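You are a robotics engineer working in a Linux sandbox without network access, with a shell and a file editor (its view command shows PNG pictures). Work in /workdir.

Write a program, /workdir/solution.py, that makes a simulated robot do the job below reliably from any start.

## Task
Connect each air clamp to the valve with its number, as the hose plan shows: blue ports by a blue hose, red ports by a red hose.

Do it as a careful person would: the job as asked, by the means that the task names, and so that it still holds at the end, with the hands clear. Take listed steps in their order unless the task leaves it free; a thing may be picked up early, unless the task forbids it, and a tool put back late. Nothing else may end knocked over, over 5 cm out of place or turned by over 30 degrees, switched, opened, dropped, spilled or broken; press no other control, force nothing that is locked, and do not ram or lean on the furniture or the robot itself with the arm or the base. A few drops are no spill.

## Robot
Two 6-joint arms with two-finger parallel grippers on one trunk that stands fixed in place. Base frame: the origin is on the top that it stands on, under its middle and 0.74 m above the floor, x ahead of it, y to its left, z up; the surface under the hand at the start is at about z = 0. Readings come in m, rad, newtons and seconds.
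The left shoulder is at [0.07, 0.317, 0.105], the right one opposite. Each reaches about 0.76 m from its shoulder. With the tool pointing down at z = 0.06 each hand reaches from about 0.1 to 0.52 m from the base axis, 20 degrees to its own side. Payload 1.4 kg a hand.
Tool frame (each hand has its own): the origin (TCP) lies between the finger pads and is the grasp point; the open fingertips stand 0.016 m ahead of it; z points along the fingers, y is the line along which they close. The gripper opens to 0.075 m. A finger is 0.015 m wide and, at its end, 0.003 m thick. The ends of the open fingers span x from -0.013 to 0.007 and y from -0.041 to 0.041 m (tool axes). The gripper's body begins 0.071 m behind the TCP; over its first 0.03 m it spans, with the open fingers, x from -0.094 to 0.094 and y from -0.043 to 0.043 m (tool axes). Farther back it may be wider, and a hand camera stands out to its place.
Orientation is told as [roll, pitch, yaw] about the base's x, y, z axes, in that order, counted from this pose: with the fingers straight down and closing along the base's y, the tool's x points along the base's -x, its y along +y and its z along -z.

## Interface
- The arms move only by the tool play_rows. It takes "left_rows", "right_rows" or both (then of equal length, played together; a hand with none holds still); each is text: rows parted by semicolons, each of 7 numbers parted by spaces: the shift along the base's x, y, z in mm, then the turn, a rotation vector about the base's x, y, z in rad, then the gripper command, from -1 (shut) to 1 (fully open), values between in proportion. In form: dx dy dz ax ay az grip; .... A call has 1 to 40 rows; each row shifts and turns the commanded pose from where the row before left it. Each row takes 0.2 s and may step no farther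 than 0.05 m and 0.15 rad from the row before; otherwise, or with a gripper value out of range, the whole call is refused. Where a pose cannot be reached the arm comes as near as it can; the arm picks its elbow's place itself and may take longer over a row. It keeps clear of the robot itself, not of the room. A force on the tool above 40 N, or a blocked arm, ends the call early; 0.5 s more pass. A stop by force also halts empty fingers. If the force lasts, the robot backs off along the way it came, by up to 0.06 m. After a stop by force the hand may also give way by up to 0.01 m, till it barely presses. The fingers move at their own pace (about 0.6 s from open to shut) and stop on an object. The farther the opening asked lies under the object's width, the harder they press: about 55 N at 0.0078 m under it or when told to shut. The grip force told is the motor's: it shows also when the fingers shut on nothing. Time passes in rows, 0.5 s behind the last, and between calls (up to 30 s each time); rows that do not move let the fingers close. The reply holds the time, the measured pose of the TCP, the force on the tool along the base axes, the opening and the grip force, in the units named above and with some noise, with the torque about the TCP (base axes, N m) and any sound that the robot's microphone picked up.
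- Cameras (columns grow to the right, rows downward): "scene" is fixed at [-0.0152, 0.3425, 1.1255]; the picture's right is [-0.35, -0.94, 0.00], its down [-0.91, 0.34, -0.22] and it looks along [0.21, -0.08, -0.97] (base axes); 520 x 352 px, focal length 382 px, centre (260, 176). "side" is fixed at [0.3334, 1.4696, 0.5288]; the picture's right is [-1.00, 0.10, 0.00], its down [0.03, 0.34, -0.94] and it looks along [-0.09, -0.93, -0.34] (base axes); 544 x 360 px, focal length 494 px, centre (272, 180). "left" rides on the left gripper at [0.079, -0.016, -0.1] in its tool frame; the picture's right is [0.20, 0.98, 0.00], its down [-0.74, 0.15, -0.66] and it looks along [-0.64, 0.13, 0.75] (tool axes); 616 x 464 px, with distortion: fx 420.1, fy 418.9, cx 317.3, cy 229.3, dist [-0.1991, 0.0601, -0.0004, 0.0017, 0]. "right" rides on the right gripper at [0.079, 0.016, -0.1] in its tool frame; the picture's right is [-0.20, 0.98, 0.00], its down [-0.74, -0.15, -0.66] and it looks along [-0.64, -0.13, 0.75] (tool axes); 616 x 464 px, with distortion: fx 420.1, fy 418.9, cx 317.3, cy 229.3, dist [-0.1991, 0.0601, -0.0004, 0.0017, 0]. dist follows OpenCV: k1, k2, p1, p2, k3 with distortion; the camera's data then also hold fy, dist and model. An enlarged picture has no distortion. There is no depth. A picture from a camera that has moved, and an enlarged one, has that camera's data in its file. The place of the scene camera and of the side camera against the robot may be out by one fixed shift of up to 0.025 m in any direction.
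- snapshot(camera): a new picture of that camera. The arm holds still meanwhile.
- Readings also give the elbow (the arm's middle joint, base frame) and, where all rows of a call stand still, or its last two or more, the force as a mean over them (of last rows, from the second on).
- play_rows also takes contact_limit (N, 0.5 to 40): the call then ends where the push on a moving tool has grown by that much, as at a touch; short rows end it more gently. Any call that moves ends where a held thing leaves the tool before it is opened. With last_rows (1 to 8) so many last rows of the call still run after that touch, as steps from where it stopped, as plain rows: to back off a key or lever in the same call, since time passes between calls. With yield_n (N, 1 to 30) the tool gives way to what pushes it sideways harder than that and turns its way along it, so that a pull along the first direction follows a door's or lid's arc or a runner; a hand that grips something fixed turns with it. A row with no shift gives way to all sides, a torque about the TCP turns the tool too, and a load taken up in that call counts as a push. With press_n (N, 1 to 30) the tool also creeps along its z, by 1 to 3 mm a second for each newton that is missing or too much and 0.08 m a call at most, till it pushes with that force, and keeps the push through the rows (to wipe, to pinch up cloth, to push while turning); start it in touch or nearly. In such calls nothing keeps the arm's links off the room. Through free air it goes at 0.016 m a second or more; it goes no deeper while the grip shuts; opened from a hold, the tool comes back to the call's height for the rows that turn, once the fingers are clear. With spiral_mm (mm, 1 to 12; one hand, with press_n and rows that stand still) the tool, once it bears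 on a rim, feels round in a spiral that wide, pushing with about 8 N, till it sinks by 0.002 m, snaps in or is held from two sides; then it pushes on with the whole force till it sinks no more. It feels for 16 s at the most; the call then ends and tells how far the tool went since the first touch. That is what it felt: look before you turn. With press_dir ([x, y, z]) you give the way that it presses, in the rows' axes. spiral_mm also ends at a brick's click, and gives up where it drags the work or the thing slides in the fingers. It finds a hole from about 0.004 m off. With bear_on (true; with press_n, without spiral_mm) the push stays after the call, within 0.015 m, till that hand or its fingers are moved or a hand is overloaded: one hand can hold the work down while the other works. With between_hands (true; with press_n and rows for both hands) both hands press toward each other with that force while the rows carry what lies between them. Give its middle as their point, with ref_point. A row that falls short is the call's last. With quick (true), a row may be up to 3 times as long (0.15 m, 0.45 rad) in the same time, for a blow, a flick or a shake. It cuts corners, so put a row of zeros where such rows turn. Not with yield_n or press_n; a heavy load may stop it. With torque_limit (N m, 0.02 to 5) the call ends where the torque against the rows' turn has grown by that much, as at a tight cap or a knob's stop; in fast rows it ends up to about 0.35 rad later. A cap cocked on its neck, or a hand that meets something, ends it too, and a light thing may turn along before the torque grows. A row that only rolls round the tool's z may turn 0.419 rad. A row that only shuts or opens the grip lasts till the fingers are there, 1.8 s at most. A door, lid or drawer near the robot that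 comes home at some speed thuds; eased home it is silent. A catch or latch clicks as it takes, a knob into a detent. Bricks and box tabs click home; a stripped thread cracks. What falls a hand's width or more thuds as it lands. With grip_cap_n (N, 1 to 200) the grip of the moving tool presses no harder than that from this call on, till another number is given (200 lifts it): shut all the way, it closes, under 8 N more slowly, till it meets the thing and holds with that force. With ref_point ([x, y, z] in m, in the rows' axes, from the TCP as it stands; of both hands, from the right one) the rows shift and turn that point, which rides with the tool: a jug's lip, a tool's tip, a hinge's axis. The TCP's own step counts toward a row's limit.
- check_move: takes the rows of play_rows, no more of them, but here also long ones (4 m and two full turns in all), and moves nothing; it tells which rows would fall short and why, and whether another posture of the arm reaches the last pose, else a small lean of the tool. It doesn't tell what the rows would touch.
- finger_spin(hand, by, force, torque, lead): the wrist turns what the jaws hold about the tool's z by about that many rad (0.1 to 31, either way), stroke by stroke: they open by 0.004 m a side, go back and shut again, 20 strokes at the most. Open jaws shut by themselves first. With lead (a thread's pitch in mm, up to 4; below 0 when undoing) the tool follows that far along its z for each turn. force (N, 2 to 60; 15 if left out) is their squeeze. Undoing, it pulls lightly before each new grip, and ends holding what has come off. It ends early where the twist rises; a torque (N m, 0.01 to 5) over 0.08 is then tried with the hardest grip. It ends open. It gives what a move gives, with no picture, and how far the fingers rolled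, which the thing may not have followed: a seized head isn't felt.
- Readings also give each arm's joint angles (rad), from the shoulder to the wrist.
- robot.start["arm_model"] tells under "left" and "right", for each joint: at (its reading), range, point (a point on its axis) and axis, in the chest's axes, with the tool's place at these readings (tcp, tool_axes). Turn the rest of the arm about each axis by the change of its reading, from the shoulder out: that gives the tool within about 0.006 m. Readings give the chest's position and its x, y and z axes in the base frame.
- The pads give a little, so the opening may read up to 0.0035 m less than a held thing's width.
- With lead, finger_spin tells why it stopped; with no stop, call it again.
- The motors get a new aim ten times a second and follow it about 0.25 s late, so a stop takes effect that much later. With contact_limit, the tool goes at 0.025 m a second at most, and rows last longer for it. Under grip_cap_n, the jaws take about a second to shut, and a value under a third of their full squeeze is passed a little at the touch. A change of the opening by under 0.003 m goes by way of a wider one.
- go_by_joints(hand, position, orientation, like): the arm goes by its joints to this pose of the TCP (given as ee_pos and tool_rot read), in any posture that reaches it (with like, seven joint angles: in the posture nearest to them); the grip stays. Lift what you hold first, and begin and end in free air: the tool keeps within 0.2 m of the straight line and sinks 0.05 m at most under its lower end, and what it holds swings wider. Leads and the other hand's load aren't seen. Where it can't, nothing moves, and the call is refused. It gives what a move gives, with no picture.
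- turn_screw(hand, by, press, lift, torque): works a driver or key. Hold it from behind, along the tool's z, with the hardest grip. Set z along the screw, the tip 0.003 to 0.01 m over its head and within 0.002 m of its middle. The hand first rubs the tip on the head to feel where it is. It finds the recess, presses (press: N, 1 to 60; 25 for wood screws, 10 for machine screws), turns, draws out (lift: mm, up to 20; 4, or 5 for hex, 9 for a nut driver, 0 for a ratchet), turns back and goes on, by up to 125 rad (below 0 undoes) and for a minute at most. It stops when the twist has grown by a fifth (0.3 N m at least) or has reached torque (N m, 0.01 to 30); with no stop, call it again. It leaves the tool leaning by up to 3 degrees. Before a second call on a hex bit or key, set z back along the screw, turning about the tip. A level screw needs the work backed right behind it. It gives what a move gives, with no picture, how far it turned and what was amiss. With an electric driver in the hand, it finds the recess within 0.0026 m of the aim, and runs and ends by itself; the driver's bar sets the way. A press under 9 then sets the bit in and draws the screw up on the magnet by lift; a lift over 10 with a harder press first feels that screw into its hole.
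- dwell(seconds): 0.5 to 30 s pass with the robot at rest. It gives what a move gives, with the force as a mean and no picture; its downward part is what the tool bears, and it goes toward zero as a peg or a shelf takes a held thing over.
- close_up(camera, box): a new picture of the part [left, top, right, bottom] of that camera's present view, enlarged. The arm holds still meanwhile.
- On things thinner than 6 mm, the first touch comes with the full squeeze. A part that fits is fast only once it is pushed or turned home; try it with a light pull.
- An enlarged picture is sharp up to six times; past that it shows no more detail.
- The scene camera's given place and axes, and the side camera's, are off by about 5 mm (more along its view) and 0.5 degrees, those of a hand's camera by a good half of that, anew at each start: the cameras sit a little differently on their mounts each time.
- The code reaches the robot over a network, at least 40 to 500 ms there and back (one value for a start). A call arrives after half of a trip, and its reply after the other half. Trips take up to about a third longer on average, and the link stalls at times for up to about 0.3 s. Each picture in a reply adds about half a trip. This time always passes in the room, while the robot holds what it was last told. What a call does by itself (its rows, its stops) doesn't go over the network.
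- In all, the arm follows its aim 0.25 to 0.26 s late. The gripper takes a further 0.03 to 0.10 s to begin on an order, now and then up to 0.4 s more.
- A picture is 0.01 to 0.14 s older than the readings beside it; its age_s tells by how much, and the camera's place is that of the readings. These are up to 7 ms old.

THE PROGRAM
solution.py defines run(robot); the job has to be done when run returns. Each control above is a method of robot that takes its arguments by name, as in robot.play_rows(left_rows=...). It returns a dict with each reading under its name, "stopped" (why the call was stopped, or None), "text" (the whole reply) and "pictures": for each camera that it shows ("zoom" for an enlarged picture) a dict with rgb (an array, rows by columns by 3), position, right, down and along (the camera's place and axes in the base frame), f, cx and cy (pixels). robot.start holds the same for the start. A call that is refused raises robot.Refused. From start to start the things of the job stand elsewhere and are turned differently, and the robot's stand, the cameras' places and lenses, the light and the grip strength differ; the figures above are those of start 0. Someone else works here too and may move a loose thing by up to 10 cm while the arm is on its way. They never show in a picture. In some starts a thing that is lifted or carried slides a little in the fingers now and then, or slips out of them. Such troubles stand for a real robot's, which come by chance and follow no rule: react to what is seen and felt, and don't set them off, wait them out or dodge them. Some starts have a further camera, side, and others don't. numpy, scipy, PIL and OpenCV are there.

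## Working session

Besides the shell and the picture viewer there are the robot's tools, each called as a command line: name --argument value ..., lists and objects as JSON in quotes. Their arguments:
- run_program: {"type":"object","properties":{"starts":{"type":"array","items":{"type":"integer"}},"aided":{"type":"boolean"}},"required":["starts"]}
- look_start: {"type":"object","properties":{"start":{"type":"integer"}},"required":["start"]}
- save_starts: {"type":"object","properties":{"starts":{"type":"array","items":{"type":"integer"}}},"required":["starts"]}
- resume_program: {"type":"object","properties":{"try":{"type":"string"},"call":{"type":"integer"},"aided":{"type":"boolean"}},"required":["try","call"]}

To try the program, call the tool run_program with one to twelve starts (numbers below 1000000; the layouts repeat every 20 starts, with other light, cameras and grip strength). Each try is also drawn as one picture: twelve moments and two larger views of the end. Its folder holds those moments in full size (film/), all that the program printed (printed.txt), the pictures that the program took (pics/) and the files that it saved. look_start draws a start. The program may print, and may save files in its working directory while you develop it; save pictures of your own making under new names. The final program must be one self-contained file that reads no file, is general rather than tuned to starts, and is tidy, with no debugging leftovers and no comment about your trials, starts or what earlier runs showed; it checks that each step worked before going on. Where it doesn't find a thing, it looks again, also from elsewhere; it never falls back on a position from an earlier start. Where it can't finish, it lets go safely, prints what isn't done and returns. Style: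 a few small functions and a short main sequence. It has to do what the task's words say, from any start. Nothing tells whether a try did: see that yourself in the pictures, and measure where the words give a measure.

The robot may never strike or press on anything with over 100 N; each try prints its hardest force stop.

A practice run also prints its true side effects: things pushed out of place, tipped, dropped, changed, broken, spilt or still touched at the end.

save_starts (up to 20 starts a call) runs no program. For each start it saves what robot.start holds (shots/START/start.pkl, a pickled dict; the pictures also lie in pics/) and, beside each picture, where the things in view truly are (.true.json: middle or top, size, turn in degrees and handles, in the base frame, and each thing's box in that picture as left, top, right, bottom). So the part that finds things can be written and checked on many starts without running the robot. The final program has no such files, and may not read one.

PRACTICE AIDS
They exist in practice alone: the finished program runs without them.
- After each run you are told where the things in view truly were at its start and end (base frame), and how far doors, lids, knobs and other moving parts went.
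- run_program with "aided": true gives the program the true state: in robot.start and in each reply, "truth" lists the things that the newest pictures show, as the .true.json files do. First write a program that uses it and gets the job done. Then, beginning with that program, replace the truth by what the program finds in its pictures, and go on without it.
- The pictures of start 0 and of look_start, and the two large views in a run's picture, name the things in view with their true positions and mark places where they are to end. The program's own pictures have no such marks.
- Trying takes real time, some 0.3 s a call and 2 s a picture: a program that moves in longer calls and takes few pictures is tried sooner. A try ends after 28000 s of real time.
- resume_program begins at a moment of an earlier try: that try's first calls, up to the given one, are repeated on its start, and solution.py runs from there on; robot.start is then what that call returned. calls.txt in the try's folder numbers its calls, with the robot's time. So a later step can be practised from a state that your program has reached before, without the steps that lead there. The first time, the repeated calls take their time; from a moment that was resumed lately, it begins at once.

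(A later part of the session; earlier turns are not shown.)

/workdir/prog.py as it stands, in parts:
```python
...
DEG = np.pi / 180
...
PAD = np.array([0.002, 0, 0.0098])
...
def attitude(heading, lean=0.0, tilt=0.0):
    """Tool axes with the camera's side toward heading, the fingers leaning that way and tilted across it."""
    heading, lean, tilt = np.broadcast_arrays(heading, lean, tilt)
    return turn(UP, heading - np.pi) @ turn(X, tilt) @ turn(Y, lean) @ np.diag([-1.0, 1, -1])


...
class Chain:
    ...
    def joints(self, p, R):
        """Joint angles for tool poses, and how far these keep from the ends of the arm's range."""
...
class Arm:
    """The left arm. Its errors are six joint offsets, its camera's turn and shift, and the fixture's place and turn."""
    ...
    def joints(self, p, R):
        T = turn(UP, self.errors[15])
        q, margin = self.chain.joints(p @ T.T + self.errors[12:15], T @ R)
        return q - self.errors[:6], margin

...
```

```bash
cd /workdir && cat src/b_calib.py src/c_plugs.py
```

```text
def tint(rgb, colour):
    """How blue, red or brassy the pixels are."""
    r, g, b = np.moveaxis(rgb, -1, 0)
    if colour == "blue":
        return (b - np.maximum(r, 0.9 * g)) / (b + 12)
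    if colour == "red":
        return (r - np.maximum(g, b)) / (r + 12) - 0.1
    return np.minimum((g - b) / (g + 12), 1.3 * (g / (r + 1) - 0.45))


def find_rings(view, middle, half, colour, step=0.0005):
    """The coloured rings round the ports in a square of the picture, the clearest first."""
    rgb, places = view.patch(middle, half + 0.016, step)
    slope = np.gradient(cv2.GaussianBlur(tint(rgb, colour), (0, 0), 0.0005 / step), step * 1000)
    size = np.hypot(*slope)
    offset = np.mgrid[-0.016:0.016 + step / 2:step, -0.016:0.016 + step / 2:step]
    radius = np.hypot(*offset) + 1e-9
    rims = np.exp(-((radius - 0.0057) / 0.0008) ** 2) - np.exp(-((radius - 0.0115) / 0.0008) ** 2)
    score = sum(cv2.filter2D(s * size / (size ** 2 + 0.04 ** 2), -1, rims * o / radius / np.abs(rims).sum())
                for s, o in zip(slope, offset))
    peaks = np.argwhere(((score == ndimage.maximum_filter(score, 21)) & (score > 0.3))[1:-1, 1:-1]) + 1
    found = []
    for j, i in sorted(peaks, key=lambda peak: -score[tuple(peak)]):
        a, b, c = np.array([score[j, i - 1:i + 2], score[j - 1:j + 2, i], np.full(3, 0)]).T
        found.append((places[j, i] + step / 2 * (a - c) / np.minimum(a - 2 * b + c, -1e-9), score[j, i]))
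    return found


def clear_rings(view, middle):
    return [(colour, place) for colour in ("blue", "red")
            for place, score in find_rings(view, middle, 0.22, colour) if score > 0.5]


def match_rings(rings, shift=np.zeros(3), angle=0.0):
    """The ports that the rings belong to, if the fixture lies shifted and turned like this."""
    T = turn(UP, angle)
    return [(port, place) for (_, _, colour), port in PORTS.items() for seen, place in rings
            if seen == colour and np.linalg.norm(T @ port + shift - place) < 0.022]


def fit_errors(arm):
    """Fits the arm's errors to all the rings and fingertips that it has seen."""
    def misfit(errors):
        parts = [errors[:6] / 0.03, errors[6:9] / 0.006, errors[9:12] / 0.004, errors[14:15] / 0.005]
        parts += [(arm.view(arm.camera, q, errors).project(ports) - pixels).ravel() for q, ports, pixels in arm.rings]
        if arm.tips is not None:
            parts.append(3 * (View(arm.camera, *arm.lens(errors)).project(FINGERTIPS) - arm.tips).ravel())
        return np.concatenate(parts)
    arm.errors = least_squares(misfit, arm.errors, loss="soft_l1", x_scale=0.01).x
    dev.log("errors", np.degrees(arm.errors[:9]), arm.errors[9:] * 1000, "rms", np.std(misfit(arm.errors)[13:]), [len(r[1]) for r in arm.rings])  #D


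def learn(arm, view, matches):
    if len(matches) >= 3:
        ports, places = map(np.array, zip(*matches))
        arm.rings.append((arm.q, ports, view.project(places)))


def find_fixture(arm):
    """Looks round in front of the arm till it sees the pattern of the sixteen rings."""
    shoulder = arm.chain.point[0] * [1, 1, 0]
    for reach, bearing in ((0.3, -10), (0.3, -35), (0.3, 15), (0.42, -10), (0.35, -60), (0.35, 40)):
        middle = shoulder + turn(UP, bearing * DEG) @ [reach, 0, TOP]
        view = arm.look_at(middle, 0.38, np.pi + bearing * DEG, -20 * DEG)
        rings, guesses = clear_rings(view, middle), []
        for blue, red in ((a, b) for first, a in rings for second, b in rings if (first, second) == ("blue", "red")):
            for kind, n, colour in PORTS:
                if colour == "blue" and abs(np.linalg.norm(red - blue) - 0.033) < 0.006:
                    angle = wrap(azimuth(red - blue) - azimuth(PORTS[kind, n, "red"] - PORTS[kind, n, "blue"]))
                    shift = blue - turn(UP, angle) @ PORTS[kind, n, "blue"]
                    guesses.append((match_rings(rings, shift, angle), [*shift, angle]))
        matches, place = max(guesses, key=lambda guess: len(guess[0]), default=([], None))
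        if len(matches) >= 9:
            arm.errors[12:] = place
            learn(arm, view, matches)
            return view
    raise Failed("the fixture was not found")


def find_fingertips(arm, pictures):
    """The pixels of the open fingertips: they are what stays dark in all the pictures."""
    view, tips = View(dict(arm.camera, rgb=np.max(pictures, 0)), *arm.mount), []
    for tip in FINGERTIPS:
        rgb, places = view.patch(tip, 0.012, 0.0001, Y, unit(np.cross(Y, view.eye - tip)))
        grey = rgb.max(2)
        parts = ndimage.label(grey < np.percentile(grey, [5, 80]).mean())[0]
        finger = parts == np.bincount(parts[-1], parts[-1] > 0).argmax()
        top = np.argmax(finger.sum(1) >= 12)
        tips.append(view.project(places[top][finger[top + 10]].mean(0)))
    return np.array(tips)


def calibrate(arm):
    """Finds the fixture, the arm's errors and the camera's colour cast."""
    view = find_fixture(arm)
    pictures = [arm.camera["rgb"], view.rgb]
    for x, y, heading, lean in ((-0.03, 0.12, 270, 15), (-0.02, 0.1, 225, -20), (0.1, 0, 180, -20),
                                (-0.02, -0.1, 135, -20), (-0.03, -0.12, 90, 15)):
        fit_errors(arm)
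        view = arm.look_at(np.array([x, y, TOP]), 0.25, heading * DEG, lean * DEG)
        learn(arm, view, match_rings(clear_rings(view, TOP * UP)))
        pictures.append(view.rgb)
    arm.tips = find_fingertips(arm, pictures)
    fit_errors(arm)
    brightest = np.max(pictures, 0).max(2)
    grey = np.mean(pictures, 0)[brightest < np.percentile(brightest, 20)].mean(0)
    arm.gain = (grey[1] / grey * [1.06, 1, 0.92]).astype(np.float32)
    dev.log("gain", arm.gain, grey)  #D


def spot_plugs(view, middle, half, colour):
    """Rough places of the plugs in a square of the picture: a coloured sleeve with a brass nut beside it."""
    rgb, places = view.patch(middle, half, 0.0005)
    rgb, plugs = cv2.GaussianBlur(rgb, (0, 0), 1), []

    def thick(mask, size):
        return cv2.morphologyEx(mask.astype(np.uint8), cv2.MORPH_OPEN, cv2.getStructuringElement(cv2.MORPH_ELLIPSE, (size, size)))
    brass = places[thick(tint(rgb, "brass") > 0.36, 5) > 0]
    parts, count = ndimage.label(thick(tint(rgb, colour) > 0.22, 17))
    for label in range(1, count + 1):
        sleeve = places[parts == label]
        centre = sleeve.mean(0)
        nut = brass[np.linalg.norm(brass - centre, axis=1) < 0.019]
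        if 450 < len(sleeve) < 3000 and len(nut) > 100 and np.linalg.norm(nut.mean(0) - centre) > 0.007:
            plugs.append(Plug(colour, centre, unit(nut.mean(0) - centre)))
    return plugs


def edges(*groups):
    """Joins groups of edge points, each given as points, tangents, outward ways, material and visibility."""
    arrays = [np.broadcast_arrays(points, unit(tangents), unit(outward), material, shown)
              for points, tangents, outward, material, shown in groups]
    return [np.concatenate([group[i][group[4][..., 0]] for group in arrays]) for i in range(4)]


def ring_outline(eye):
    rim = turn(UP, np.arange(0, 360, 9) * DEG) @ X
    return edges((0.0115 * rim, np.cross(UP, rim), rim, PAINT, True), (0.0057 * rim, np.cross(UP, rim), -rim, PAINT, True))


def plug_outline(eye, flanks=True):
    """A plug's edges as seen from eye, in its own axes (z to the tip)."""
    front, nut_end, steps = unit(eye * [1, 1, 0]), SLEEVE + NUT, np.linspace(-1, 1, 8)[:, None]
    sides, rim = np.cross(UP, [front, -front])[:, None], turn(UP, np.linspace(-1, 1, 13)) @ front
    faces = turn(UP, np.arange(6) * 60 * DEG)[:, None] @ X
    across, seen, ahead = np.cross(UP, faces), dot(faces, eye)[..., None] > 0.866 * NUT_R, eye[2] > nut_end
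    hexagon, corners = NUT_R * (0.866 * faces + 0.4 * steps[::2] * across), NUT_R * (0.866 * faces - 0.5 * across)
    aside = np.abs(hexagon @ sides[0].T)
    return edges(
        (SLEEVE_R * (sides + 0.05 * front) + 0.008 * steps * UP, UP, sides, PAINT, flanks),
        (SLEEVE_R * rim + SLEEVE * UP, np.cross(UP, rim), UP, PAINT, not ahead),
        (0.0062 * rim * np.sign(eye[2] + SLEEVE) - SLEEVE * UP, np.cross(UP, rim), -UP, PAINT, True),
        (hexagon + SLEEVE * UP, across, UP, PAINT, seen & ahead & (aside < 0.9 * SLEEVE_R)),
        (hexagon + nut_end * UP, across, UP, BRASS, (seen != ahead) & (seen | (aside > 0.004))),
        (corners + (SLEEVE + NUT / 2 + 0.0025 * steps) * UP, UP, corners, BRASS, seen != np.roll(seen, 1, 0)))


def held_outline(eye):
    return plug_outline(eye, flanks=False)


def find_edges(view, colour, points, tangents, outward, brassy, reach):
    """For each point of an outline, the nearest end of its colour in the picture: pixels, normals and whether there is one."""
    pixels = view.project(points)
    normals = unit(view.project(points + 1e-4 * tangents) - pixels)[:, ::-1] * [1, -1]
    normals *= np.sign(dot(normals, view.project(points + 1e-4 * outward) - pixels))[:, None]
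    steps = np.arange(-reach - 4, reach + 4.1, 0.5)
    rgb = view.colours(pixels[:, None] + steps[:, None] * normals[:, None])
    inside = np.where(brassy[:, :1], (tint(rgb, "brass") - 0.28) / 0.1, (tint(rgb, colour) - 0.08) / 0.12).clip(0, 1)
    ending, contrast = inside[:, :-16] - inside[:, 16:], np.linalg.norm(rgb[:, 6:-10] - rgb[:, 10:-6], axis=-1)
    steps, merit = steps[8:-8], np.clip(2 * ending - 0.6, 0, 1) * np.sqrt(contrast + 1)
    rows, best = np.arange(len(points)), (merit / (1 + (steps / reach) ** 2)).argmax(1).clip(1, len(steps) - 2)
    a, b, c = (contrast[rows, best + k] for k in (-1, 0, 1))
    offsets = steps[best] + 0.25 * ((a - c) / np.minimum(a - 2 * b + c, -1e-6)).clip(-1, 1)
    return pixels + offsets[:, None] * normals, normals, merit[rows, best] > 0


def align(view, colour, outline, centre, axes, prior):
    """Slides an outline onto the picture's edges. Gives the share of it that the picture bears out, its centre and its axes."""
    per_mm = view.focal[0] / np.linalg.norm(centre - view.eye) / 1000
    nudges = 0.01 * np.eye(7, 6, -1)
    for reach in (6, 4, 2.5, 1.5, 1, 0.6, 0.5):
        points, tangents, outward, material = outline((view.eye - centre) @ axes)
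        seen, normals, found = find_edges(view, colour, centre + points @ axes.T, tangents @ axes.T, outward @ axes.T,
                                          material, max(2, round(reach * per_mm)))
        for _ in range(4):
            c, A = centre + nudges[:, :3] / 1000, turn(nudges[:, 3:], DEG) @ axes
            gaps = dot(view.project(c[:, None] + points @ A.transpose(0, 2, 1)) - seen, normals) / max(0.15 * reach * per_mm, 0.5)
            strain = prior(c, A[:, :, 2])
            misfit = np.c_[gaps * np.sqrt(found / (1 + gaps[0] ** 2)), strain, nudges / 10]
            change = np.linalg.lstsq((misfit[1:] - misfit[0]).T / 0.01, -misfit[0], rcond=None)[0]
            centre, axes = centre + change[:3] / 1000, turn(change[3:], DEG) @ axes
    dev.S["edges"] = seen[found]  #D
    return ((found / (1 + (gaps[0] / 1.5) ** 2)).sum() - 0.5 * (strain[0] ** 2).sum()) / len(points), centre, axes


def fit_plug(view, guesses, outline, prior):
    """The exact pose of a plug, starting from rough ones, and the share of its outline that the picture bears out."""
    fits = []
    for colour, centre, axis in guesses:
        across = unit(np.cross(axis, view.eye - centre))
        fits += [align(view, colour, outline, centre, np.c_[across, np.cross(axis, across), axis] @ turn(UP, roll * DEG), prior)
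                 for roll in (0, 15, 30, 45)]
    support, centre, axes = max(fits, key=lambda fit: fit[0])
    dev.drawfit(view, centre, axes, outline, support)  #D
    return Plug(colour, centre, axes[:, 2]), support


def fit_ring(view, key):
    """The exact place of a port, and the share of its ring that is in sight."""
    port = PORTS[key]
    rings = find_rings(view, port, 0.01, key[2]) or [(port, 0)]
    support, centre, axes = align(view, key[2], ring_outline, rings[0][0], np.eye(3),
                                  lambda c, a: np.c_[(c - port) / [0.005, 0.005, 0.002], a[:, :2] / 0.005])
    dev.drawfit(view, centre, axes, ring_outline, support, "ring")  #D
    return centre, support
```

```bash
cd /workdir && cat src/d_steps.py src/z_main.py dev.py st4.py
```

```text
def ball(centre, radius):
    return centre + radius * np.r_[np.eye(3), -np.eye(3)]


def apart(a, b):
    return np.linalg.norm(a.centre - b.centre)


def side_of(key):
    return np.sign(2.5 - key[1])


def swivel(held):
    """The angle of a held plug against the fingers: positive with its tip on the camera's side."""
    return np.arctan2(held.axis[0], held.axis[2])


def loose_plugs(arm, view, middle, half, colour):
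    """The plugs of this colour in the picture that stand in no port."""
    plugs = []
    for plug in spot_plugs(view, middle, half, colour):
        seated = [PORTS[key] + 0.016 * UP for key in arm.filled if key[2] == colour]
        if all(np.linalg.norm(view.along_ray(plug.centre, place[2]) - place) > 0.012 for place in seated):
            ray = np.array([view.along_ray(plug.centre, z) for z in np.arange(0.07, 0.006, -0.001)])
            plugs.append(plug._replace(centre=ray[np.argmax(ray[:, 2] < height(ray) + NUT_R + 0.0005)]))
    return plugs


def survey(arm, key, first):
    """Looks over a port's side of the table from one place after another. Gives the plugs of its colour seen so far."""
    side, arm.loose = side_of(key), []
    for middle in sorted(np.c_[LOOKOUTS * [1, side], np.zeros(len(LOOKOUTS))], key=lambda place: np.linalg.norm(place - first)):
        view = arm.look_at(middle, 0.35)
        dev.save("survey", view.rgb)  #D
        for plug in loose_plugs(arm, view, middle, 0.25, "blue") + loose_plugs(arm, view, middle, 0.25, "red"):
            if side * plug.centre[1] > -0.1 * (height(plug.centre) > 0) and all(apart(plug, other) > 0.012 + 0.01 * (plug.colour == other.colour) for other in arm.loose):
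                arm.loose.append(plug)
        dev.log("survey", " ".join("%s(%.0f,%.0f,%.0f)%.0f" % (p.colour[0], *(p.centre * 1000), np.degrees(azimuth(p.axis))) for p in arm.loose))  #D
        yield [plug for plug in arm.loose if plug.colour == key[2]]


def find_plugs(arm, key, spares):
    """The loose plugs of the hose for this port. The side's other hose of that colour is kept in spares for the nearer clamp."""
    kind, n, colour = key
    row = side_of(key) * 0.25 * Y
    spare = spares.setdefault((side_of(key), colour), row + np.outer([-0.04, 0], X) + {"blue": -0.2, "red": 0.18}[colour] * X)
    if n in (2, 3):
        first = spare.mean(0) if kind == "clamp" else row - 0.07 * X
        return next((plugs for plugs in survey(arm, key, first) if plugs), [])

    def mismatch(pair):
        a, b = pair
        return abs(apart(a, b) - 0.04) + 0.02 * np.linalg.norm(a.axis - b.axis) + 0.1 * np.linalg.norm(a.centre + b.centre - spare.sum(0))
    for plugs in survey(arm, key, row + 0.4 * spare.mean(0) * X):
        if len(plugs) >= (4 if kind == "clamp" else 3):
            pair = min(combinations(plugs, 2), key=mismatch)
            spare[:] = [plug.centre for plug in pair]
            return [plug for plug in plugs if all(plug is not other for other in pair)]
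    return [plug for plug in plugs if np.linalg.norm(spare - plug.centre, axis=1).min() > 0.13]


def grasp_pose(arm, plug):
    """A pose that takes the plug by its sleeve, if possible leaning toward its tip and with that on the camera's side."""
    angle, roll, way = np.array(np.meshgrid(np.arange(60, 136, 5) * DEG, np.arange(-40, 41, 5) * DEG, [1, -1])).reshape(3, -1, 1)
    under = turn(plug.axis, roll[:, 0]) @ unit(plug.axis * plug.axis[2] - UP)
    x, z = np.sin(angle) * way * plug.axis - np.cos(angle) * under, np.cos(angle) * way * plug.axis + np.sin(angle) * under
    R = np.stack([x, np.cross(z, x), z], -1)
    return arm.choose(plug.centre - R @ PAD, R, (np.abs(angle - (80 - 10 * way) * DEG) + 3 * np.abs(roll) - 0.7 * way)[:, 0])


def measure_lying(arm, plug):
    """Looks closely at a plug that lies in view."""
    view = arm.look(ball(plug.centre, 0.05))
    near = loose_plugs(arm, view, plug.centre, 0.045, plug.colour)
    dev.dump("lying", (view.picture, view.eye, view.axes, plug, dev.S["truth"], arm.errors))  #D
    if not near:
        dev.save("gone", view.rgb)  #D
        raise Failed("the plug is not where it was")
    guess = min(near, key=lambda other: apart(other, plug))
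    guesses = [guess._replace(axis=unit(guess.axis + slope * UP)) for slope in (0, -0.5, 0.5)]
    plug, support = fit_plug(view, guesses, plug_outline, lambda c, a: np.c_[(c - guess.centre) / [0.01, 0.01, 0.002], a[:, 2] / 0.1])
    dev.log("lying", plug.centre * 1000, plug.axis, support, dev.truth(arm, plug))  #D
    return plug


def measure_held(arm, angles, points=np.zeros((0, 3))):
    """Measures how the plug sits between the fingers, starting from these angles. The picture also shows the points."""
    (p, R), (eye, axes), held = arm.pose(), arm.lens(), arm.held
    view, ray = arm.look(np.r_[ball(p + R @ (held.centre + 0.005 * X), 0.03), points]), unit(held.centre - eye)
    dev.dump("held", (view.picture, *arm.lens(), held, dev.S["truth"], arm.errors, arm.pose()))  #D
    guesses = [held._replace(axis=axis) for axis in turn(Y, np.array(angles)) @ UP]
    held, support = fit_plug(View(view.picture, eye, axes), guesses, held_outline, lambda c, a: np.c_[
        (c - held.centre * [1, 0, 1]) / [0.005, 0.001, 0.005], (c - held.centre) @ ray / 0.0004, a[:, 1] / 0.02])
    dev.log("held", held.centre * 1000, "phi", np.degrees(swivel(held)), "out", np.degrees(held.axis[1]), "support", support, dev.truth(arm, held, True))  #D
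    if support > 0.25:
        arm.held = held
    return view


def pick(arm, plug):
    """Takes a lying plug by its sleeve and lifts it."""
    pose, arm.opening = grasp_pose(arm, plug), 0.04
    if pose:
        arm.travel(pose[0] + 0.04 * UP, pose[1], level=0.19 if np.linalg.norm(arm.pose()[0] - pose[0]) > 0.07 else 0)
        plug = measure_lying(arm, plug)
        pose = grasp_pose(arm, plug)
    if not pose:
        raise Failed("the plug is out of reach")
    (p, R), arm.opening = pose, 0.021
    arm.settle(p + 0.015 * UP, R)
    arm.move(p - 0.008 * UP, R, contact_limit=6)
    dev.log("touch", (arm.pose()[0] - p) * 1000, arm.pose()[0][2] * 1000)  #D
    arm.grip(0, grip_cap_n=25)
    if not 0.011 < arm.width < 0.0165:
        raise Failed("the fingers did not close on the plug")
    arm.held = Plug(plug.colour, PAD, plug.axis @ R)
    arm.shift(0.04 * UP, step=0.02)
    measure_held(arm, [swivel(arm.held)])


def lay_down(arm, side):
    """Lays the held plug on a free spot beside the fixture, pointing a way from which it can be picked up well."""
    held, here = arm.held, arm.pose()[0]
    spots = np.array([(x, side * y, NUT_R) for x in np.arange(-0.12, 0.07, 0.02) for y in (0.24, 0.27)])
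    others = [plug.centre for plug in arm.loose]
    spot = min(spots, key=lambda s: np.linalg.norm(s - here) + sum(10 * max(0.04 - np.linalg.norm(s - other), 0) for other in others))
    R = attitude(*DEG * np.mgrid[0:360:10, -45:31:5, -20:21:10].reshape(3, -1))
    axes = R @ held.axis
    pose = arm.choose(spot - R @ held.centre, R, 3 * np.abs(axes[:, 2]) + 3 * np.abs(R[:, 2, 1]) + np.abs(wrap(azimuth(axes) + side * 60 * DEG)))
    p, R = pose
    arm.travel(p + 0.02 * UP, R, level=0.06 if abs(here[1]) > 0.21 else 0.16)
    arm.move(p - 0.005 * UP, R, contact_limit=5)
    arm.grip(0.03)
    arm.shift(0.04 * UP)
    dev.log("laid", spot * 1000, R @ held.axis)  #D
    return Plug(held.colour, spot, R @ held.axis)


def turn_upright(arm, key, aim):
    """Sets the plug's tip against a wall of the fixture and swivels it between the loosened fingers to the angle aim."""
    (kind, n, _), held, out = key, arm.held, side_of(key) * Y
    wall = 0.1 * X + VALVE_WALL * out if kind == "valve" and n in (1, 4) else PORTS["clamp", n, "red"] * X + CLAMP_WALL * out
    angles, first = np.linspace(swivel(held), aim, 7), np.clip(swivel(held) - 50 * DEG, 20 * DEG, 32 * DEG)
    R = attitude(azimuth(-out), np.linspace(-first, -8 * DEG, 7))
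    p = wall + 0.003 * out + 0.033 * UP - (R @ (held.centre - 0.002 * held.axis + (TIP + 0.001) * turn(Y, angles) @ UP)[..., None])[..., 0]
    arm.travel(p[0] + 0.012 * out, R[0], level=0.11)
    arm.move(p[0], R[0], step=0.006)
    arm.grip(0, grip_cap_n=4)
    arm.follow(arm.joints(p, R)[0], step=0.004)
    arm.settle(p[-1], R[-1])
    dev.log("pivot", (arm.pose()[0] - p[-1]) * 1000)  #D
    arm.grip(0, grip_cap_n=200)
    arm.move(p[-1] + 0.03 * out + 0.04 * UP, R[-1], step=0.02)
    measure_held(arm, np.arange(0, swivel(held) + 0.2, 0.35))


def port_pose(arm, key, tried):
    """The pose that stands the held plug on its port, turned so that the camera has a free view of it."""
    port, headings, held = PORTS[key], np.arange(0, 360, 5) * DEG, arm.held
    R, toward = attitude(headings, -swivel(held)), turn(UP, headings) @ X
    p = port - R @ (held.centre + TIP * held.axis)
    cost = np.abs(wrap(headings - np.pi)) + sum(2 * np.exp(-(wrap(headings - heading) / 0.4) ** 2) for heading in tried)
    for other in arm.filled:
        ahead, aside = toward @ (PORTS[other] - port), np.abs(np.cross(UP, toward) @ (PORTS[other] - port))
        cost += 3 * ((ahead > 0) & (ahead < 0.08) & (aside < 0.02))
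    pose = arm.choose(p, R, cost + 100 * (arm.joints(p + 0.014 * UP, R)[1] < 0.02))
    if not pose:
        raise Failed("the port is out of reach with the plug held like this")
    return pose


def tip_of(arm):
    p, R = arm.pose()
    return p + R @ (arm.held.centre + TIP * arm.held.axis)


def press_in(arm, port, heading):
    """Sets the plug on the port and pushes, feeling for the hole. Tells whether it clicked in."""
    held = arm.held
    R = attitude(heading, -swivel(held))
    p = port - R @ (held.centre + TIP * held.axis)
    arm.settle(p + 0.004 * UP, R)
    dev.log("above", (arm.pose()[0] - p) * 1000)  #D
    reply = arm.play(np.zeros((2, 6)), press_n=25, spiral_mm=5, press_dir=[0, 0, -1])
    dev.log("pressed", (tip_of(arm) - port) * 1000, "snap" in reply["text"], [l[:150] for l in reply["text"].split("\n") if "touch" in l])  #D
    for _ in range(4):
        if "snap" not in reply["text"] and reply["left_force"][2] < 32 and tip_of(arm)[2] < port[2] - 0.007:
            reply = arm.shift(-0.003 * UP)
    return "snap" in reply["text"]


def insert(arm, key):
    """Pushes the held plug into its port till it clicks, and lets go."""
    tried = []
    for attempt in range(5):
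        p, R = port_pose(arm, key, tried)
        arm.travel(p + 0.014 * UP, R, level=0.16 if attempt == 0 else 0.1)
        view = measure_held(arm, [swivel(arm.held)], ball(PORTS[key], 0.02))
        port, sight = fit_ring(view, key)
        dev.log("ring", key, "h%.0f" % np.degrees(azimuth(R[:, 0])), (port - PORTS[key]) * 1000, sight)  #D
        if sight < 0.3:
            port = PORTS[key]
            tried.append(azimuth(R[:, 0]))
            if attempt < 2:
                continue
        if press_in(arm, port, azimuth(R[:, 0])):
            arm.filled.add(key)
            arm.shift(0.003 * UP)
            arm.grip(0.024)
            arm.shift(-0.05 * R[:, 2], step=0.02)
            return
        ray = unit(arm.held.centre - arm.lens()[0])
        slide = np.clip((port[2] - 0.001 - tip_of(arm)[2]) / (R @ ray)[2], -0.006, 0.006)
        dev.log("MISSED", slide * 1000)  #D
        arm.held = arm.held._replace(centre=arm.held.centre + slide * ray)
        arm.shift(0.02 * UP, step=0.01)
    raise Failed("the plug did not click in")


def connect(arm, key, spares):
    """Fetches a plug of the right hose, turns it upright and pushes it into this port."""
    plugs = find_plugs(arm, key, spares)
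    if not plugs:
        raise Failed("its plug was not found")
    plug = min(plugs, key=lambda plug: np.linalg.norm(plug.centre - PORTS[key]))
    for _ in range(4):
        arm.loose = [other for other in arm.loose if other is not plug]
        pick(arm, plug)
        if 0 < swivel(arm.held) < 84 * DEG:
            break
        plug = lay_down(arm, side_of(key))
    else:
        raise Failed("its plug does not lie well")
    for aim in (18, 10, 2):
        if swivel(arm.held) > 36 * DEG:
            turn_upright(arm, key, aim * DEG)
    if swivel(arm.held) > 36 * DEG:
        raise Failed("its plug did not turn upright")
    insert(arm, key)


def let_go(arm, side):
    """Frees the hand after a failed step."""
    try:
        if arm.held:
            lay_down(arm, side)
    except Failed:
        pass
    arm.grip(0.03)
    arm.shift(0.04 * UP)


def run(robot):
    arm, spares = dev.resume(robot, Arm, calibrate)
    for key in [(kind, n, colour) for n, colour in HOSES for kind in ("clamp", "valve")]:
        for _ in range(5):
            if key not in arm.filled:
                dev.checkpoint(arm, spares, key)  #D
                try:
                    connect(arm, key, spares)
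                except Failed as reason:
                    dev.log("FAILED", key, reason)  #D
                    dev.side(arm, True)  #D
                    let_go(arm, side_of(key))
        if key not in arm.filled or len(arm.filled) >= dev.LIMIT:
            break
    print("stopped at", key, len(arm.filled))
    arm.look_at(np.array([0, 0.05, 0.05]), 0.35)
    dev.side(arm, True)  #D
"""development logging"""
import numpy as np, cv2, pickle, os, time
np.set_printoptions(suppress=True,linewidth=200,precision=2)
S=dict(calls=0,t=0,truth=[],n=0)
def fmt(a):
    if isinstance(a,np.ndarray): return np.array2string(a,precision=2 if np.abs(a).max()<10 else 1,separator=' ')
    if isinstance(a,float): return '%.2f'%a
    return str(a)
def log(*a):
    with open('log.txt','a') as f: f.write('%4d %6.1f '%(S['calls'],S['t'])+' '.join(fmt(x) for x in a)+'\n')
def seen(arm,reply):
    S['calls']+=1; S['t']=reply.get('time',S['t'])
    if 'left_ee_pos' in reply: arm.note(reply)
    S['truth']=reply.get('truth',[])
def played(arm,rows,options,r):
    S['calls']+=1; S['t']=r['time']; p,R=arm.pose()
    extra=[l for l in r['text'].split('\n') if not l.startswith(('time','left_','right_','chest','left joints'))]
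    hd=np.degrees(np.arctan2(-R[0,1],R[1,1])); hd=(180+hd)%360
    log('   .',len(rows),'p',p*1000,'h%.0f b%.0f'%(hd,np.degrees(np.arcsin(R[2,0]))),'F',r['left_force'],'w%.1f g%.0f'%(arm.width*1000,r['left_grip_force']),options or '',r['stopped'] or '',' | '.join(extra))
def save(name,im):
    os.makedirs('dbg',exist_ok=True); cv2.imwrite('dbg/%04d_%s.jpg'%(S['calls'],name),np.clip(im,0,255).astype(np.uint8)[:,:,::-1])
def dump(name,obj):
    os.makedirs('dbg',exist_ok=True); pickle.dump(obj,open('dbg/%04d_%s.pkl'%(S['calls'],name),'wb'))
def state(arm):
    pickle.dump({k:v for k,v in arm.__dict__.items() if k!='robot'},open('state.pkl','wb'))
def drawfit(view,c,A,outline,support,name='fit'):
    im=np.clip(view.rgb*1.3,0,255).astype(np.uint8).copy()
    for p in view.project(c+outline((view.eye-c)@A)[0]@A.T): cv2.circle(im,tuple(int(v) for v in p.round()),1,(0,255,0),-1)
    for p in S.get('edges',[]) if S.get('offline') else []: cv2.circle(im,tuple(int(v) for v in p.round()),2,(255,0,255),-1)
    cv2.putText(im,'%d s%.2f'%(S['calls'],support),(5,im.shape[0]-8),0,0.7,(255,255,0),2)
    S['im']=im
    if not S.get('offline'): save(name,im)
def truth(arm,plug,held=False):
    T=[t for t in S['truth'] if 'plug' in t['name']]
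    if not T: return ''
    c,a=plug.centre,plug.axis
    if held: p,R=arm.pose(); c,a=p+R@c,R@a
    e=arm.errors; k=np.array([[np.cos(e[15]),-np.sin(e[15]),0],[np.sin(e[15]),np.cos(e[15]),0],[0,0,1]]); w=k@c+e[12:15]
    t=min(T,key=lambda t:np.linalg.norm(t['centre']-w))
    return 'TRUE %s yaw %s tilt %s | true-mine %s mine %s'%(t['centre'],t.get('yaw'),t.get('tilt'),fmt((t['centre']-w-0.0065*(k@a))*1000),'%.0f/%.0f'%(np.degrees(np.arctan2(a[1],a[0])+e[15])-90,np.degrees(np.arccos(-a[2]))))
def side(arm,wide=False):
    cams=S['cams']
    for name in (('side','scene') if wide else ('side',)):
        if name not in cams: continue
        c=cams[name]; X=(np.array([0,0,0.05]) if wide else arm.pose()[0])+arm.errors[12:15]; d=X-c['position']; z=d@c['along']
        u=np.array([d@c['right']/z*c['f']+c['cx'],d@c['down']/z*c['f']+c['cy']]); h=c['f']*(0.24 if wide else 0.06)/z; H,W=c['rgb'].shape[:2]
        box=[max(0,u[0]-1.5*h),max(0,u[1]-h),min(W,u[0]+1.5*h),min(H,u[1]+h)]
        try: r=arm.robot.close_up(camera=name,box=[int(b) for b in box])
        except Exception as e: continue
        S['calls']+=1; save(name+('W' if wide else ''),r['pictures']['zoom']['rgb'])
LIMIT=int(open('/workdir/limit.txt').read())
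def checkpoint(arm,spares,key):
    log('=====',key); os.makedirs('ck',exist_ok=True)
    pickle.dump(({k:v for k,v in arm.__dict__.items() if k!='robot'},spares,{k:S[k] for k in('calls','t','cams')}),open('ck/%04d.pkl'%S['calls'],'wb'))
def resume(robot,Arm,calibrate):
    S['aided']='truth' in robot.start
    if robot.start['time']>1:
        d,spares,s=pickle.load(open('/workdir/'+open('/workdir/resume.txt').read().strip(),'rb')); arm=Arm.__new__(Arm); arm.__dict__.update(d); arm.robot=robot; S.update(s)
        return arm,spares
    S['cams']=robot.start['pictures']; arm=Arm(robot); calibrate(arm)
    return arm,{}
from prog import *
def run(robot):
    arm,spares=dev.resume(robot,Arm,calibrate); k=abs(robot.start['left_ee_pos'][0]-0.1586)<0.002
    arm.opening=0.02
    L=[(0,0),(20,0),(25,0),(30,0),(35,0),(40,0),(45,0),(30,15),(30,-15),(0,30)] if k else [(0,0),(-35,0),(-45,0),(-55,0),(-65,0),(-55,15),(-55,-15),(-55,30),(-55,-30)]
    for b,t in L:
        R=attitude((250 if k else 240)*DEG,b*DEG,t*DEG); p=np.array([-0.28,0.42,0.0]) if k else np.array([0.05,0.56,0.0])
        p=p+(0.03-clearance(p,R))*UP
        if arm.joints(p,R)[1]<0: dev.log('PROBE unreachable',b,t); continue
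        arm.travel(p,R,level=0.1)
        r=arm.move(p-0.07*UP,R,contact_limit=5,step=0.01)
        p1,R1=arm.pose(); dev.log('PROBE',b,t,'z',p1[2]*1000,'down',-R1[2],'model',clearance(p1,R1)*1000,(r['stopped'] or '')[:30])
        if b in(-55,35) and t==0:
            for c in ('side',):
                cc=dev.S['cams'].get(c)
                if cc: 
                    d=p1+0.05*UP+arm.errors[12:15]-cc['position']; z=d@cc['along']; u=np.array([d@cc['right']/z*cc['f']+cc['cx'],d@cc['down']/z*cc['f']+cc['cy']]); h=cc['f']*0.17/z; H,W=cc['rgb'].shape[:2]
                    try: dev.save('probe',robot.close_up(camera=c,box=[int(v) for v in (max(0,u[0]-1.5*h),max(0,u[1]-h),min(W,u[0]+1.5*h),min(H,u[1]+h))])['pictures']['zoom']['rgb'])
                    except Exception as e: dev.log(e)
        arm.shift(0.03*UP)
```

View /workdir/start0/pics/000_scene.png

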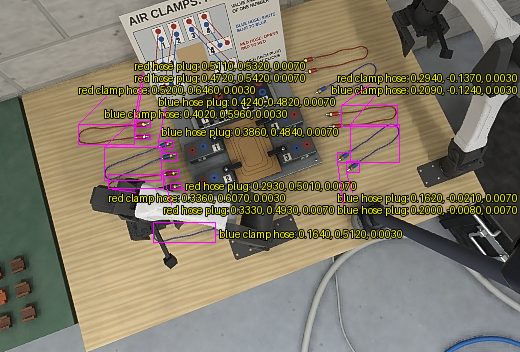

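View /workdir/start0/pics/000_side.png

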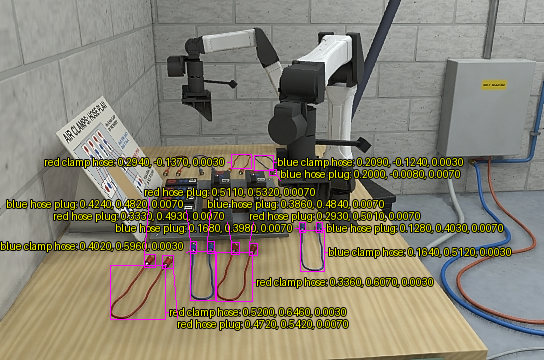

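```bash
cd /workdir && ls runs runs/023* runs/019_start0 runs/019_start0/dbg | head -150; cat t11.py; cat st1.py; grep PROBE runs/023*/log.txt
```

```text
runs:
002_start0
003_start0
004_start0
005_start0
006_start0
007_start0
008_start0
009_start0
009_start1
009_start12
009_start9
010_start0
011_start0
012_start0
012_start3
012_start6
013_start0
013_start8
014_start8
015_start0
015_start8
016_start1
016_start12
016_start3
016_start5
017_start0
017_start8
018_start0
018_start15
019_start0
019_start15
019_start3
019_start8
020_start0
020_start15
020_start3
020_start8
021_start0
021_start15
021_start8
022_start0
022_start15
022_start8
023_start0
023_start8

runs/019_start0:
calls.txt
ck
dbg
film
film.png
log.txt
pics
printed.txt
solution.py

runs/019_start0/dbg:
0014_survey.jpg
0016_fit.jpg
0016_lying.pkl
0021_fit.jpg
0021_held.pkl
0032_fit.jpg
0032_held.pkl
0034_fit.jpg
0034_held.pkl
0034_ring.jpg
0040_fit.jpg
0040_held.pkl
0040_ring.jpg
0048_fit.jpg
0048_held.pkl
0048_ring.jpg
0053_fit.jpg
0053_held.pkl
0053_ring.jpg
0061_fit.jpg
0061_held.pkl
0061_ring.jpg
0068_sideW.jpg
0069_sceneW.jpg
0077_survey.jpg
0079_fit.jpg
0079_lying.pkl
0084_fit.jpg
0084_held.pkl
0090_fit.jpg
0090_lying.pkl
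0095_fit.jpg
0095_held.pkl
0100_sideW.jpg
0101_sceneW.jpg
0105_survey.jpg
0107_survey.jpg
0109_survey.jpg
0111_survey.jpg
0113_fit.jpg
0113_lying.pkl
0118_fit.jpg
0118_held.pkl
0128_fit.jpg
0128_held.pkl
0130_fit.jpg
0130_held.pkl
0130_ring.jpg
0135_fit.jpg
0135_held.pkl
0135_ring.jpg
0141_fit.jpg
0141_held.pkl
0141_ring.jpg
0147_fit.jpg
0147_held.pkl
0147_ring.jpg
0153_fit.jpg
0153_held.pkl
0153_ring.jpg
0158_sideW.jpg
0159_sceneW.jpg
0167_survey.jpg
0169_survey.jpg
0171_survey.jpg
0173_survey.jpg
0175_fit.jpg
0175_lying.pkl
0180_fit.jpg
0180_held.pkl
0191_fit.jpg
0191_held.pkl
0193_sideW.jpg
0194_sceneW.jpg
0198_survey.jpg
0200_survey.jpg
0202_fit.jpg
0202_lying.pkl
0207_fit.jpg
0207_held.pkl
0215_fit.jpg
0215_held.pkl
0223_fit.jpg
0223_held.pkl
0231_fit.jpg
0231_held.pkl
0232_sideW.jpg
0233_sceneW.jpg
0242_sideW.jpg
0243_sceneW.jpg

from prog import *
import pickle
st=pickle.load(open('shots/0/start.pkl','rb'))
class Rb: start=st
arm=Arm(Rb); arm.errors[12:14]=0.355,0.25
def gp(plug,way):
    angle, roll = DEG * np.mgrid[60:141:5, -50:51:5].reshape(2, -1, 1)
    under = turn(plug.axis, roll[:, 0]) @ unit(plug.axis * plug.axis[2] - UP)
    x, z = np.sin(angle) * way * plug.axis - np.cos(angle) * under, np.cos(angle) * way * plug.axis + np.sin(angle) * under
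    R = np.stack([x, np.cross(z, x), z], -1)
    return arm.choose(plug.centre - R @ PAD, R, (np.abs(angle - 70 * DEG) + 3 * np.abs(roll))[:, 0])
D=range(45,140,15)
print('          ',' '.join('%16d'%d for d in D))
for y in (-0.25,-0.31,-0.4):
  for x in (0.1,0.16,0.2,0.24,0.3):
    out=[]
    for d in D:
      for way in (1,-1):
        a=turn(UP,d*DEG)@X; c=np.array([x,y,0.0075])
        r=gp(Plug('red',c,a),way)
        out.append('%7s'%('--' if r is None else '%d/%d'%(round(np.degrees(np.arctan2(a@r[1][:,0],a@r[1][:,2]))),round(np.degrees(np.arcsin(r[1][2,1])))))+('|' if way<0 else ''))
    print('%5.2f %5.2f'%(x,y),' '.join(out))
from prog import *
import prog
def rel(arm,off=None):
    r=arm.robot.snapshot(camera='left'); dev.seen(arm,r); p,R=arm.pose(); e=arm.errors; K=turn(UP,e[15])
    T=[t for t in r['truth'] if 'plug' in t['name']]; w=K@(p+R@PAD)+e[12:15]
    if not T: return None,None,None
    t=min(T,key=lambda t:np.linalg.norm(t['centre']-w)); h=unit(R[:,0]*[1,1,0]); tl=t['tilt']*DEG
    a=np.sin(tl)*h-np.cos(tl)*UP; c=K.T@(t['centre']-e[12:15])-0.0065*a
    if off is None: off=p+R@arm.held.centre-c
    c=c+off; al=a@R
    return off,np.r_[((c-p)@R)[[0,2]]*1000,np.degrees(np.arctan2(al[0],al[2]))],(c+TIP*a)*1000
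def pivot(arm,var):
    mode,cap,b0,b1,inward=var
    held,out=arm.held,Y; wall=0.01*X+CLAMP_WALL*out; N=7
    angles=np.linspace(swivel(held),22*DEG,N); R=attitude(azimuth(-out),np.linspace(b0,b1,N)*DEG)
    z=0.014 if mode=='corner' else 0.026
    L=np.linspace(TIP,TIP-inward,N)[:,None]
    p=wall+0.0025*out+z*UP-(R@(held.centre+L*(turn(Y,angles)@UP))[...,None])[...,0]
    arm.travel(p[0]+0.012*out+0.006*UP,R[0],level=0.1)
    off,s,tip=rel(arm); dev.log('PIV',var,'start',s,tip)
    arm.move(p[0]-0.002*out+0.005*UP,R[0],step=0.006)
    if mode=='corner': arm.shift(-0.006*UP,step=0.004)
    arm.grip(0,grip_cap_n=cap)
    for i in range(N):
        if i: 
            # plain increments, as in one call
            q0,q1=arm.joints(p[i-1],R[i-1])[0],arm.joints(p[i],R[i])[0]
            r=arm.follow([arm.q+q1-q0],step=0.003)
        _,s,tip=rel(arm,off); dev.log('   PIV',i,s,'tip',tip[1:],'lag',((arm.pose()[0]-p[i])*1000)[1:],'w%.1f'%(arm.width*1000))
    arm.grip(0,grip_cap_n=200)
    arm.move(p[-1]+0.03*out+0.04*UP,R[-1],step=0.02)
    _,s,tip=rel(arm,off); dev.log('   PIV end',s)
    measure_held(arm,np.arange(0,swivel(held)+0.2,0.35))
def flat(arm):
    R=attitude(285*DEG,20*DEG); p=np.array([-0.04,0.25,NUT_R])-R@PAD
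    arm.travel(p+0.03*UP,R,level=0.08); arm.grip(0,grip_cap_n=3); arm.move(p,R,step=0.01); arm.grip(0.03); arm.shift(0.04*UP)
V=[('corner',4,-22,0,0.003),('wall',2,-22,0,0),('corner',2,-22,0,0.003),('wall',4,-22,0,0),('corner',2,-15,10,0.005),('wall',1,-15,10,0)]
def run(robot):
    arm,spares=dev.resume(robot,Arm,calibrate); k=int(abs(robot.start['left_ee_pos'][0])*1e4)
    for i in range(5):
        try:
            plugs=next(ps for ps in survey(arm,('clamp',1,'red'),np.array([0,0.25,0])) if ps)
            plugs=[p for p in arm.loose if p.centre[2]<0.009 and p.centre[1]>0.215 and grasp_pose(arm,p) and 0.9<np.arctan2(*(p.axis@grasp_pose(arm,p)[1])[[0,2]])<1.33]
            pick(arm,min(plugs,key=lambda p:abs(p.centre[0]+0.04)))
            pivot(arm,V[(k+i)%len(V)]); flat(arm)
        except (Failed,ValueError,TypeError) as e:
            dev.log('PIV FAILED',e); arm.grip(0.03); arm.shift(0.04*UP)
runs/023_start0/log.txt:  14   37.5 PROBE 0 0 z 19.92 down [-0.   -0.01  1.  ] model 19.58 stopped in row 3 (left hand): 
runs/023_start0/log.txt:  15   38.5 PROBE unreachable 20 0
runs/023_start0/log.txt:  15   38.5 PROBE unreachable 25 0
runs/023_start0/log.txt:  15   38.5 PROBE unreachable 30 0
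runs/023_start0/log.txt:  15   38.5 PROBE unreachable 35 0
runs/023_start0/log.txt:  15   38.5 PROBE unreachable 40 0
runs/023_start0/log.txt:  15   38.5 PROBE unreachable 45 0
runs/023_start0/log.txt:  15   38.5 PROBE unreachable 30 15
runs/023_start0/log.txt:  15   38.5 PROBE unreachable 30 -15
runs/023_start0/log.txt:  17   42.6 PROBE 0 30 z 24.30 down [-0.   -0.5   0.87] model 14.34 stopped in row 4 (left hand): 
runs/023_start8/log.txt:  14   36.7 PROBE 0 0 z 21.74 down [-0. -0.  1.] model 21.62 stopped in row 2 (left hand): 
runs/023_start8/log.txt:  15   37.6 PROBE unreachable 20 0
runs/023_start8/log.txt:  15   37.6 PROBE unreachable 25 0
runs/023_start8/log.txt:  15   37.6 PROBE unreachable 30 0
runs/023_start8/log.txt:  15   37.6 PROBE unreachable 35 0
runs/023_start8/log.txt:  15   37.6 PROBE unreachable 40 0
runs/023_start8/log.txt:  15   37.6 PROBE unreachable 45 0
runs/023_start8/log.txt:  15   37.6 PROBE unreachable 30 15
runs/023_start8/log.txt:  15   37.6 PROBE unreachable 30 -15
runs/023_start8/log.txt:  17   41.6 PROBE 0 30 z 26.21 down [ 0.   -0.5   0.86] model 16.14 stopped in row 3 (left hand): 
```

```bash
cd /workdir && cat > t12.py <<'EOF'
from prog import *
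import pickle
st=pickle.load(open('shots/0/start.pkl','rb'))
class Rb: start=st
arm=Arm(Rb); arm.errors[12:14]=0.355,0.25
print(arm.shoulder, arm.chain.lengths, arm.chain.link, arm.chain.wrist)
def rng(ok,H):
    s=[];on=False
    for h,o in zip(list(H)+[360],list(ok)+[False]):
        if o and not on: a=h;on=True
        if not o and on: s.append('%d-%d'%(a,h-5));on=False
    return ','.join(s) or '--'
H=np.arange(0,360,5)
for z,B in((0.0075,(20,30,35)),(0.05,(45,55))):
  print('z',z,B)
  for y in (0.35,0.25,0.17,-0.17,-0.25,-0.35):
    for x in (-0.18,-0.1,0,0.1):
        out=[]
        for b in B:
            R=attitude(H*DEG,b*DEG); p=np.array([x,y,z])-R@PAD
            out.append('%22s'%rng(arm.joints(p,R)[1]>0.05,H))
        print('%5.2f %5.2f'%(x,y),*out)
EOF
python3 t12.py
```

```text
[-0.29  0.05  0.06] (np.float64(0.2640643860879388), np.float64(0.2523146646550692)) (np.float64(3.7851357184820716e-05), np.float64(0.07395047006652997)) [-0.04  0.   -0.17]
z 0.0075 (20, 30, 35)
-0.18  0.35           0-15,120-355   0-20,120-205,295-355   0-20,115-195,305-355
-0.10  0.35    0-5,110-205,270-355    0-5,110-180,295-355    0-5,105-170,300-355
 0.00  0.35        100-160,290-350        100-150,300-350        100-145,305-350
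 0.10  0.35         95-125,310-340         95-120,310-340         95-120,315-340
-0.18  0.25           0-15,105-355           0-20,100-355            0-25,95-355
-0.10  0.25                 95-355     0-0,90-215,240-355     0-0,90-190,265-355
 0.00  0.25         85-185,245-340         85-155,270-345         85-150,280-345
 0.10  0.25         85-135,280-330         80-125,290-330         80-125,290-330
-0.18  0.17            0-10,80-355            0-20,70-355            0-25,70-355
-0.10  0.17                 75-345                 70-350                 70-355
 0.00  0.17                 75-330         70-160,245-335         70-150,255-335
 0.10  0.17         70-135,260-320         70-125,270-325         70-120,275-325
-0.18 -0.17          0-250,345-355          0-255,340-355  0-105,130-260,340-355
-0.10 -0.17                  0-260          0-105,160-265   0-85,175-265,355-355
 0.00 -0.17         15-105,180-270          15-80,205-270          15-75,210-270
 0.10 -0.17          25-75,225-275          25-65,235-275          25-65,235-275
-0.18 -0.25          0-240,345-355   0-65,155-240,340-355   0-55,165-245,340-355
-0.10 -0.25   0-90,155-250,355-355   0-65,180-250,355-355   0-60,190-255,355-355
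 0.00 -0.25          10-70,200-260          10-60,210-260          10-55,215-260
 0.10 -0.25          20-50,235-265          20-50,240-265          20-45,240-265
-0.18 -0.35   0-45,170-230,340-355   0-30,180-230,340-355   0-25,185-235,340-355
-0.10 -0.35   0-40,190-240,350-355   0-35,200-240,350-355   0-30,200-240,350-355
 0.00 -0.35           5-35,220-250           5-30,220-250           5-30,220-250
 0.10 -0.35          15-15,255-255          15-20,250-255          15-20,250-255
z 0.05 (45, 55)
-0.18  0.35   0-25,115-170,325-355   0-20,115-165,335-355
-0.10  0.35    0-5,105-155,320-355    0-5,105-145,325-355
 0.00  0.35        100-135,315-350        100-130,320-350
 0.10  0.35         95-115,320-340         95-115,320-340
-0.18  0.25    0-25,95-175,305-355    0-30,90-165,315-355
-0.10  0.25     0-5,90-155,295-355     0-5,85-145,310-355
 0.00  0.25         85-130,295-345         85-125,305-345
 0.10  0.25         80-115,300-330         80-110,305-330
-0.18  0.17    0-35,55-185,270-355    0-25,65-160,290-355
-0.10  0.17     0-0,65-150,275-355     0-0,65-135,285-355
 0.00  0.17         70-125,280-335         70-115,290-335
 0.10  0.17         70-105,285-325         70-105,290-325
-0.18 -0.17   0-50,185-260,335-355   0-40,195-260,335-355
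-0.10 -0.17   0-60,205-270,355-355   0-50,215-270,355-355
 0.00 -0.17          15-60,225-275          15-55,235-270
 0.10 -0.17          25-55,245-275          25-55,250-275
-0.18 -0.25   0-35,190-245,335-355   0-25,195-245,340-355
-0.10 -0.25   0-40,205-255,355-355   0-35,210-255,355-355
 0.00 -0.25          10-45,225-260          10-40,230-260
 0.10 -0.25          20-40,245-265          20-40,245-265
-0.18 -0.35   0-15,195-235,340-355   0-10,200-230,340-355
-0.10 -0.35   0-20,210-240,350-355   0-20,215-240,350-355
 0.00 -0.35           5-25,225-250           5-25,230-250
 0.10 -0.35          15-20,250-255          15-20,250-255
```

```bash
cd /workdir && ls runs/*/dbg/*side*.jpg | tail -30; python3 mont.py tmp/m.jpg 2 1 runs/019_start0/dbg/0068_sideW.jpg runs/019_start0/dbg/0069_sceneW.jpg runs/019_start0/dbg/0242_sideW.jpg runs/019_start0/dbg/0243_sceneW.jpg; cat mont.py
```

```text
runs/019_start0/dbg/0100_sideW.jpg
runs/019_start0/dbg/0158_sideW.jpg
runs/019_start0/dbg/0193_sideW.jpg
runs/019_start0/dbg/0232_sideW.jpg
runs/019_start0/dbg/0242_sideW.jpg
runs/019_start15/dbg/0086_sideW.jpg
runs/019_start15/dbg/0094_sideW.jpg
runs/019_start15/dbg/0102_sideW.jpg
runs/019_start15/dbg/0110_sideW.jpg
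runs/019_start15/dbg/0136_sideW.jpg
runs/019_start15/dbg/0142_sideW.jpg
runs/019_start3/dbg/0080_sideW.jpg
runs/019_start3/dbg/0102_sideW.jpg
runs/019_start3/dbg/0220_sideW.jpg
runs/019_start3/dbg/0239_sideW.jpg
runs/019_start3/dbg/0258_sideW.jpg
runs/019_start3/dbg/0277_sideW.jpg
runs/019_start3/dbg/0359_sideW.jpg
runs/019_start3/dbg/0387_sideW.jpg
runs/019_start3/dbg/0415_sideW.jpg
runs/019_start3/dbg/0443_sideW.jpg
runs/019_start3/dbg/0471_sideW.jpg
runs/019_start3/dbg/0477_sideW.jpg
runs/019_start8/dbg/0036_sideW.jpg
runs/019_start8/dbg/0089_sideW.jpg
runs/019_start8/dbg/0129_sideW.jpg
runs/019_start8/dbg/0171_sideW.jpg
runs/019_start8/dbg/0183_sideW.jpg
runs/019_start8/dbg/0191_sideW.jpg
runs/019_start8/dbg/0197_sideW.jpg
import sys,cv2,numpy as np
def mont(files,cols,scale=1.0,out='tmp/m.png',label=True):
    ims=[]
    for f in files:
        im=cv2.imread(f) if isinstance(f,str) else f
        if im is None: continue
        im=cv2.resize(im,None,fx=scale,fy=scale,interpolation=cv2.INTER_CUBIC if scale>1 else cv2.INTER_AREA)
        if label and isinstance(f,str): cv2.putText(im,f[-28:],(3,14),0,0.45,(0,255,255),1)
        ims.append(im)
    h=max(i.shape[0] for i in ims); w=max(i.shape[1] for i in ims)
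    rows=(len(ims)+cols-1)//cols
    M=np.zeros((rows*h,cols*w,3),np.uint8)
    for k,i in enumerate(ims):
        M[k//cols*h:k//cols*h+i.shape[0],k%cols*w:k%cols*w+i.shape[1]]=i
    cv2.imwrite(out,M)
if __name__=='__main__':
    mont(sys.argv[4:],int(sys.argv[2]),float(sys.argv[3]),sys.argv[1])
```

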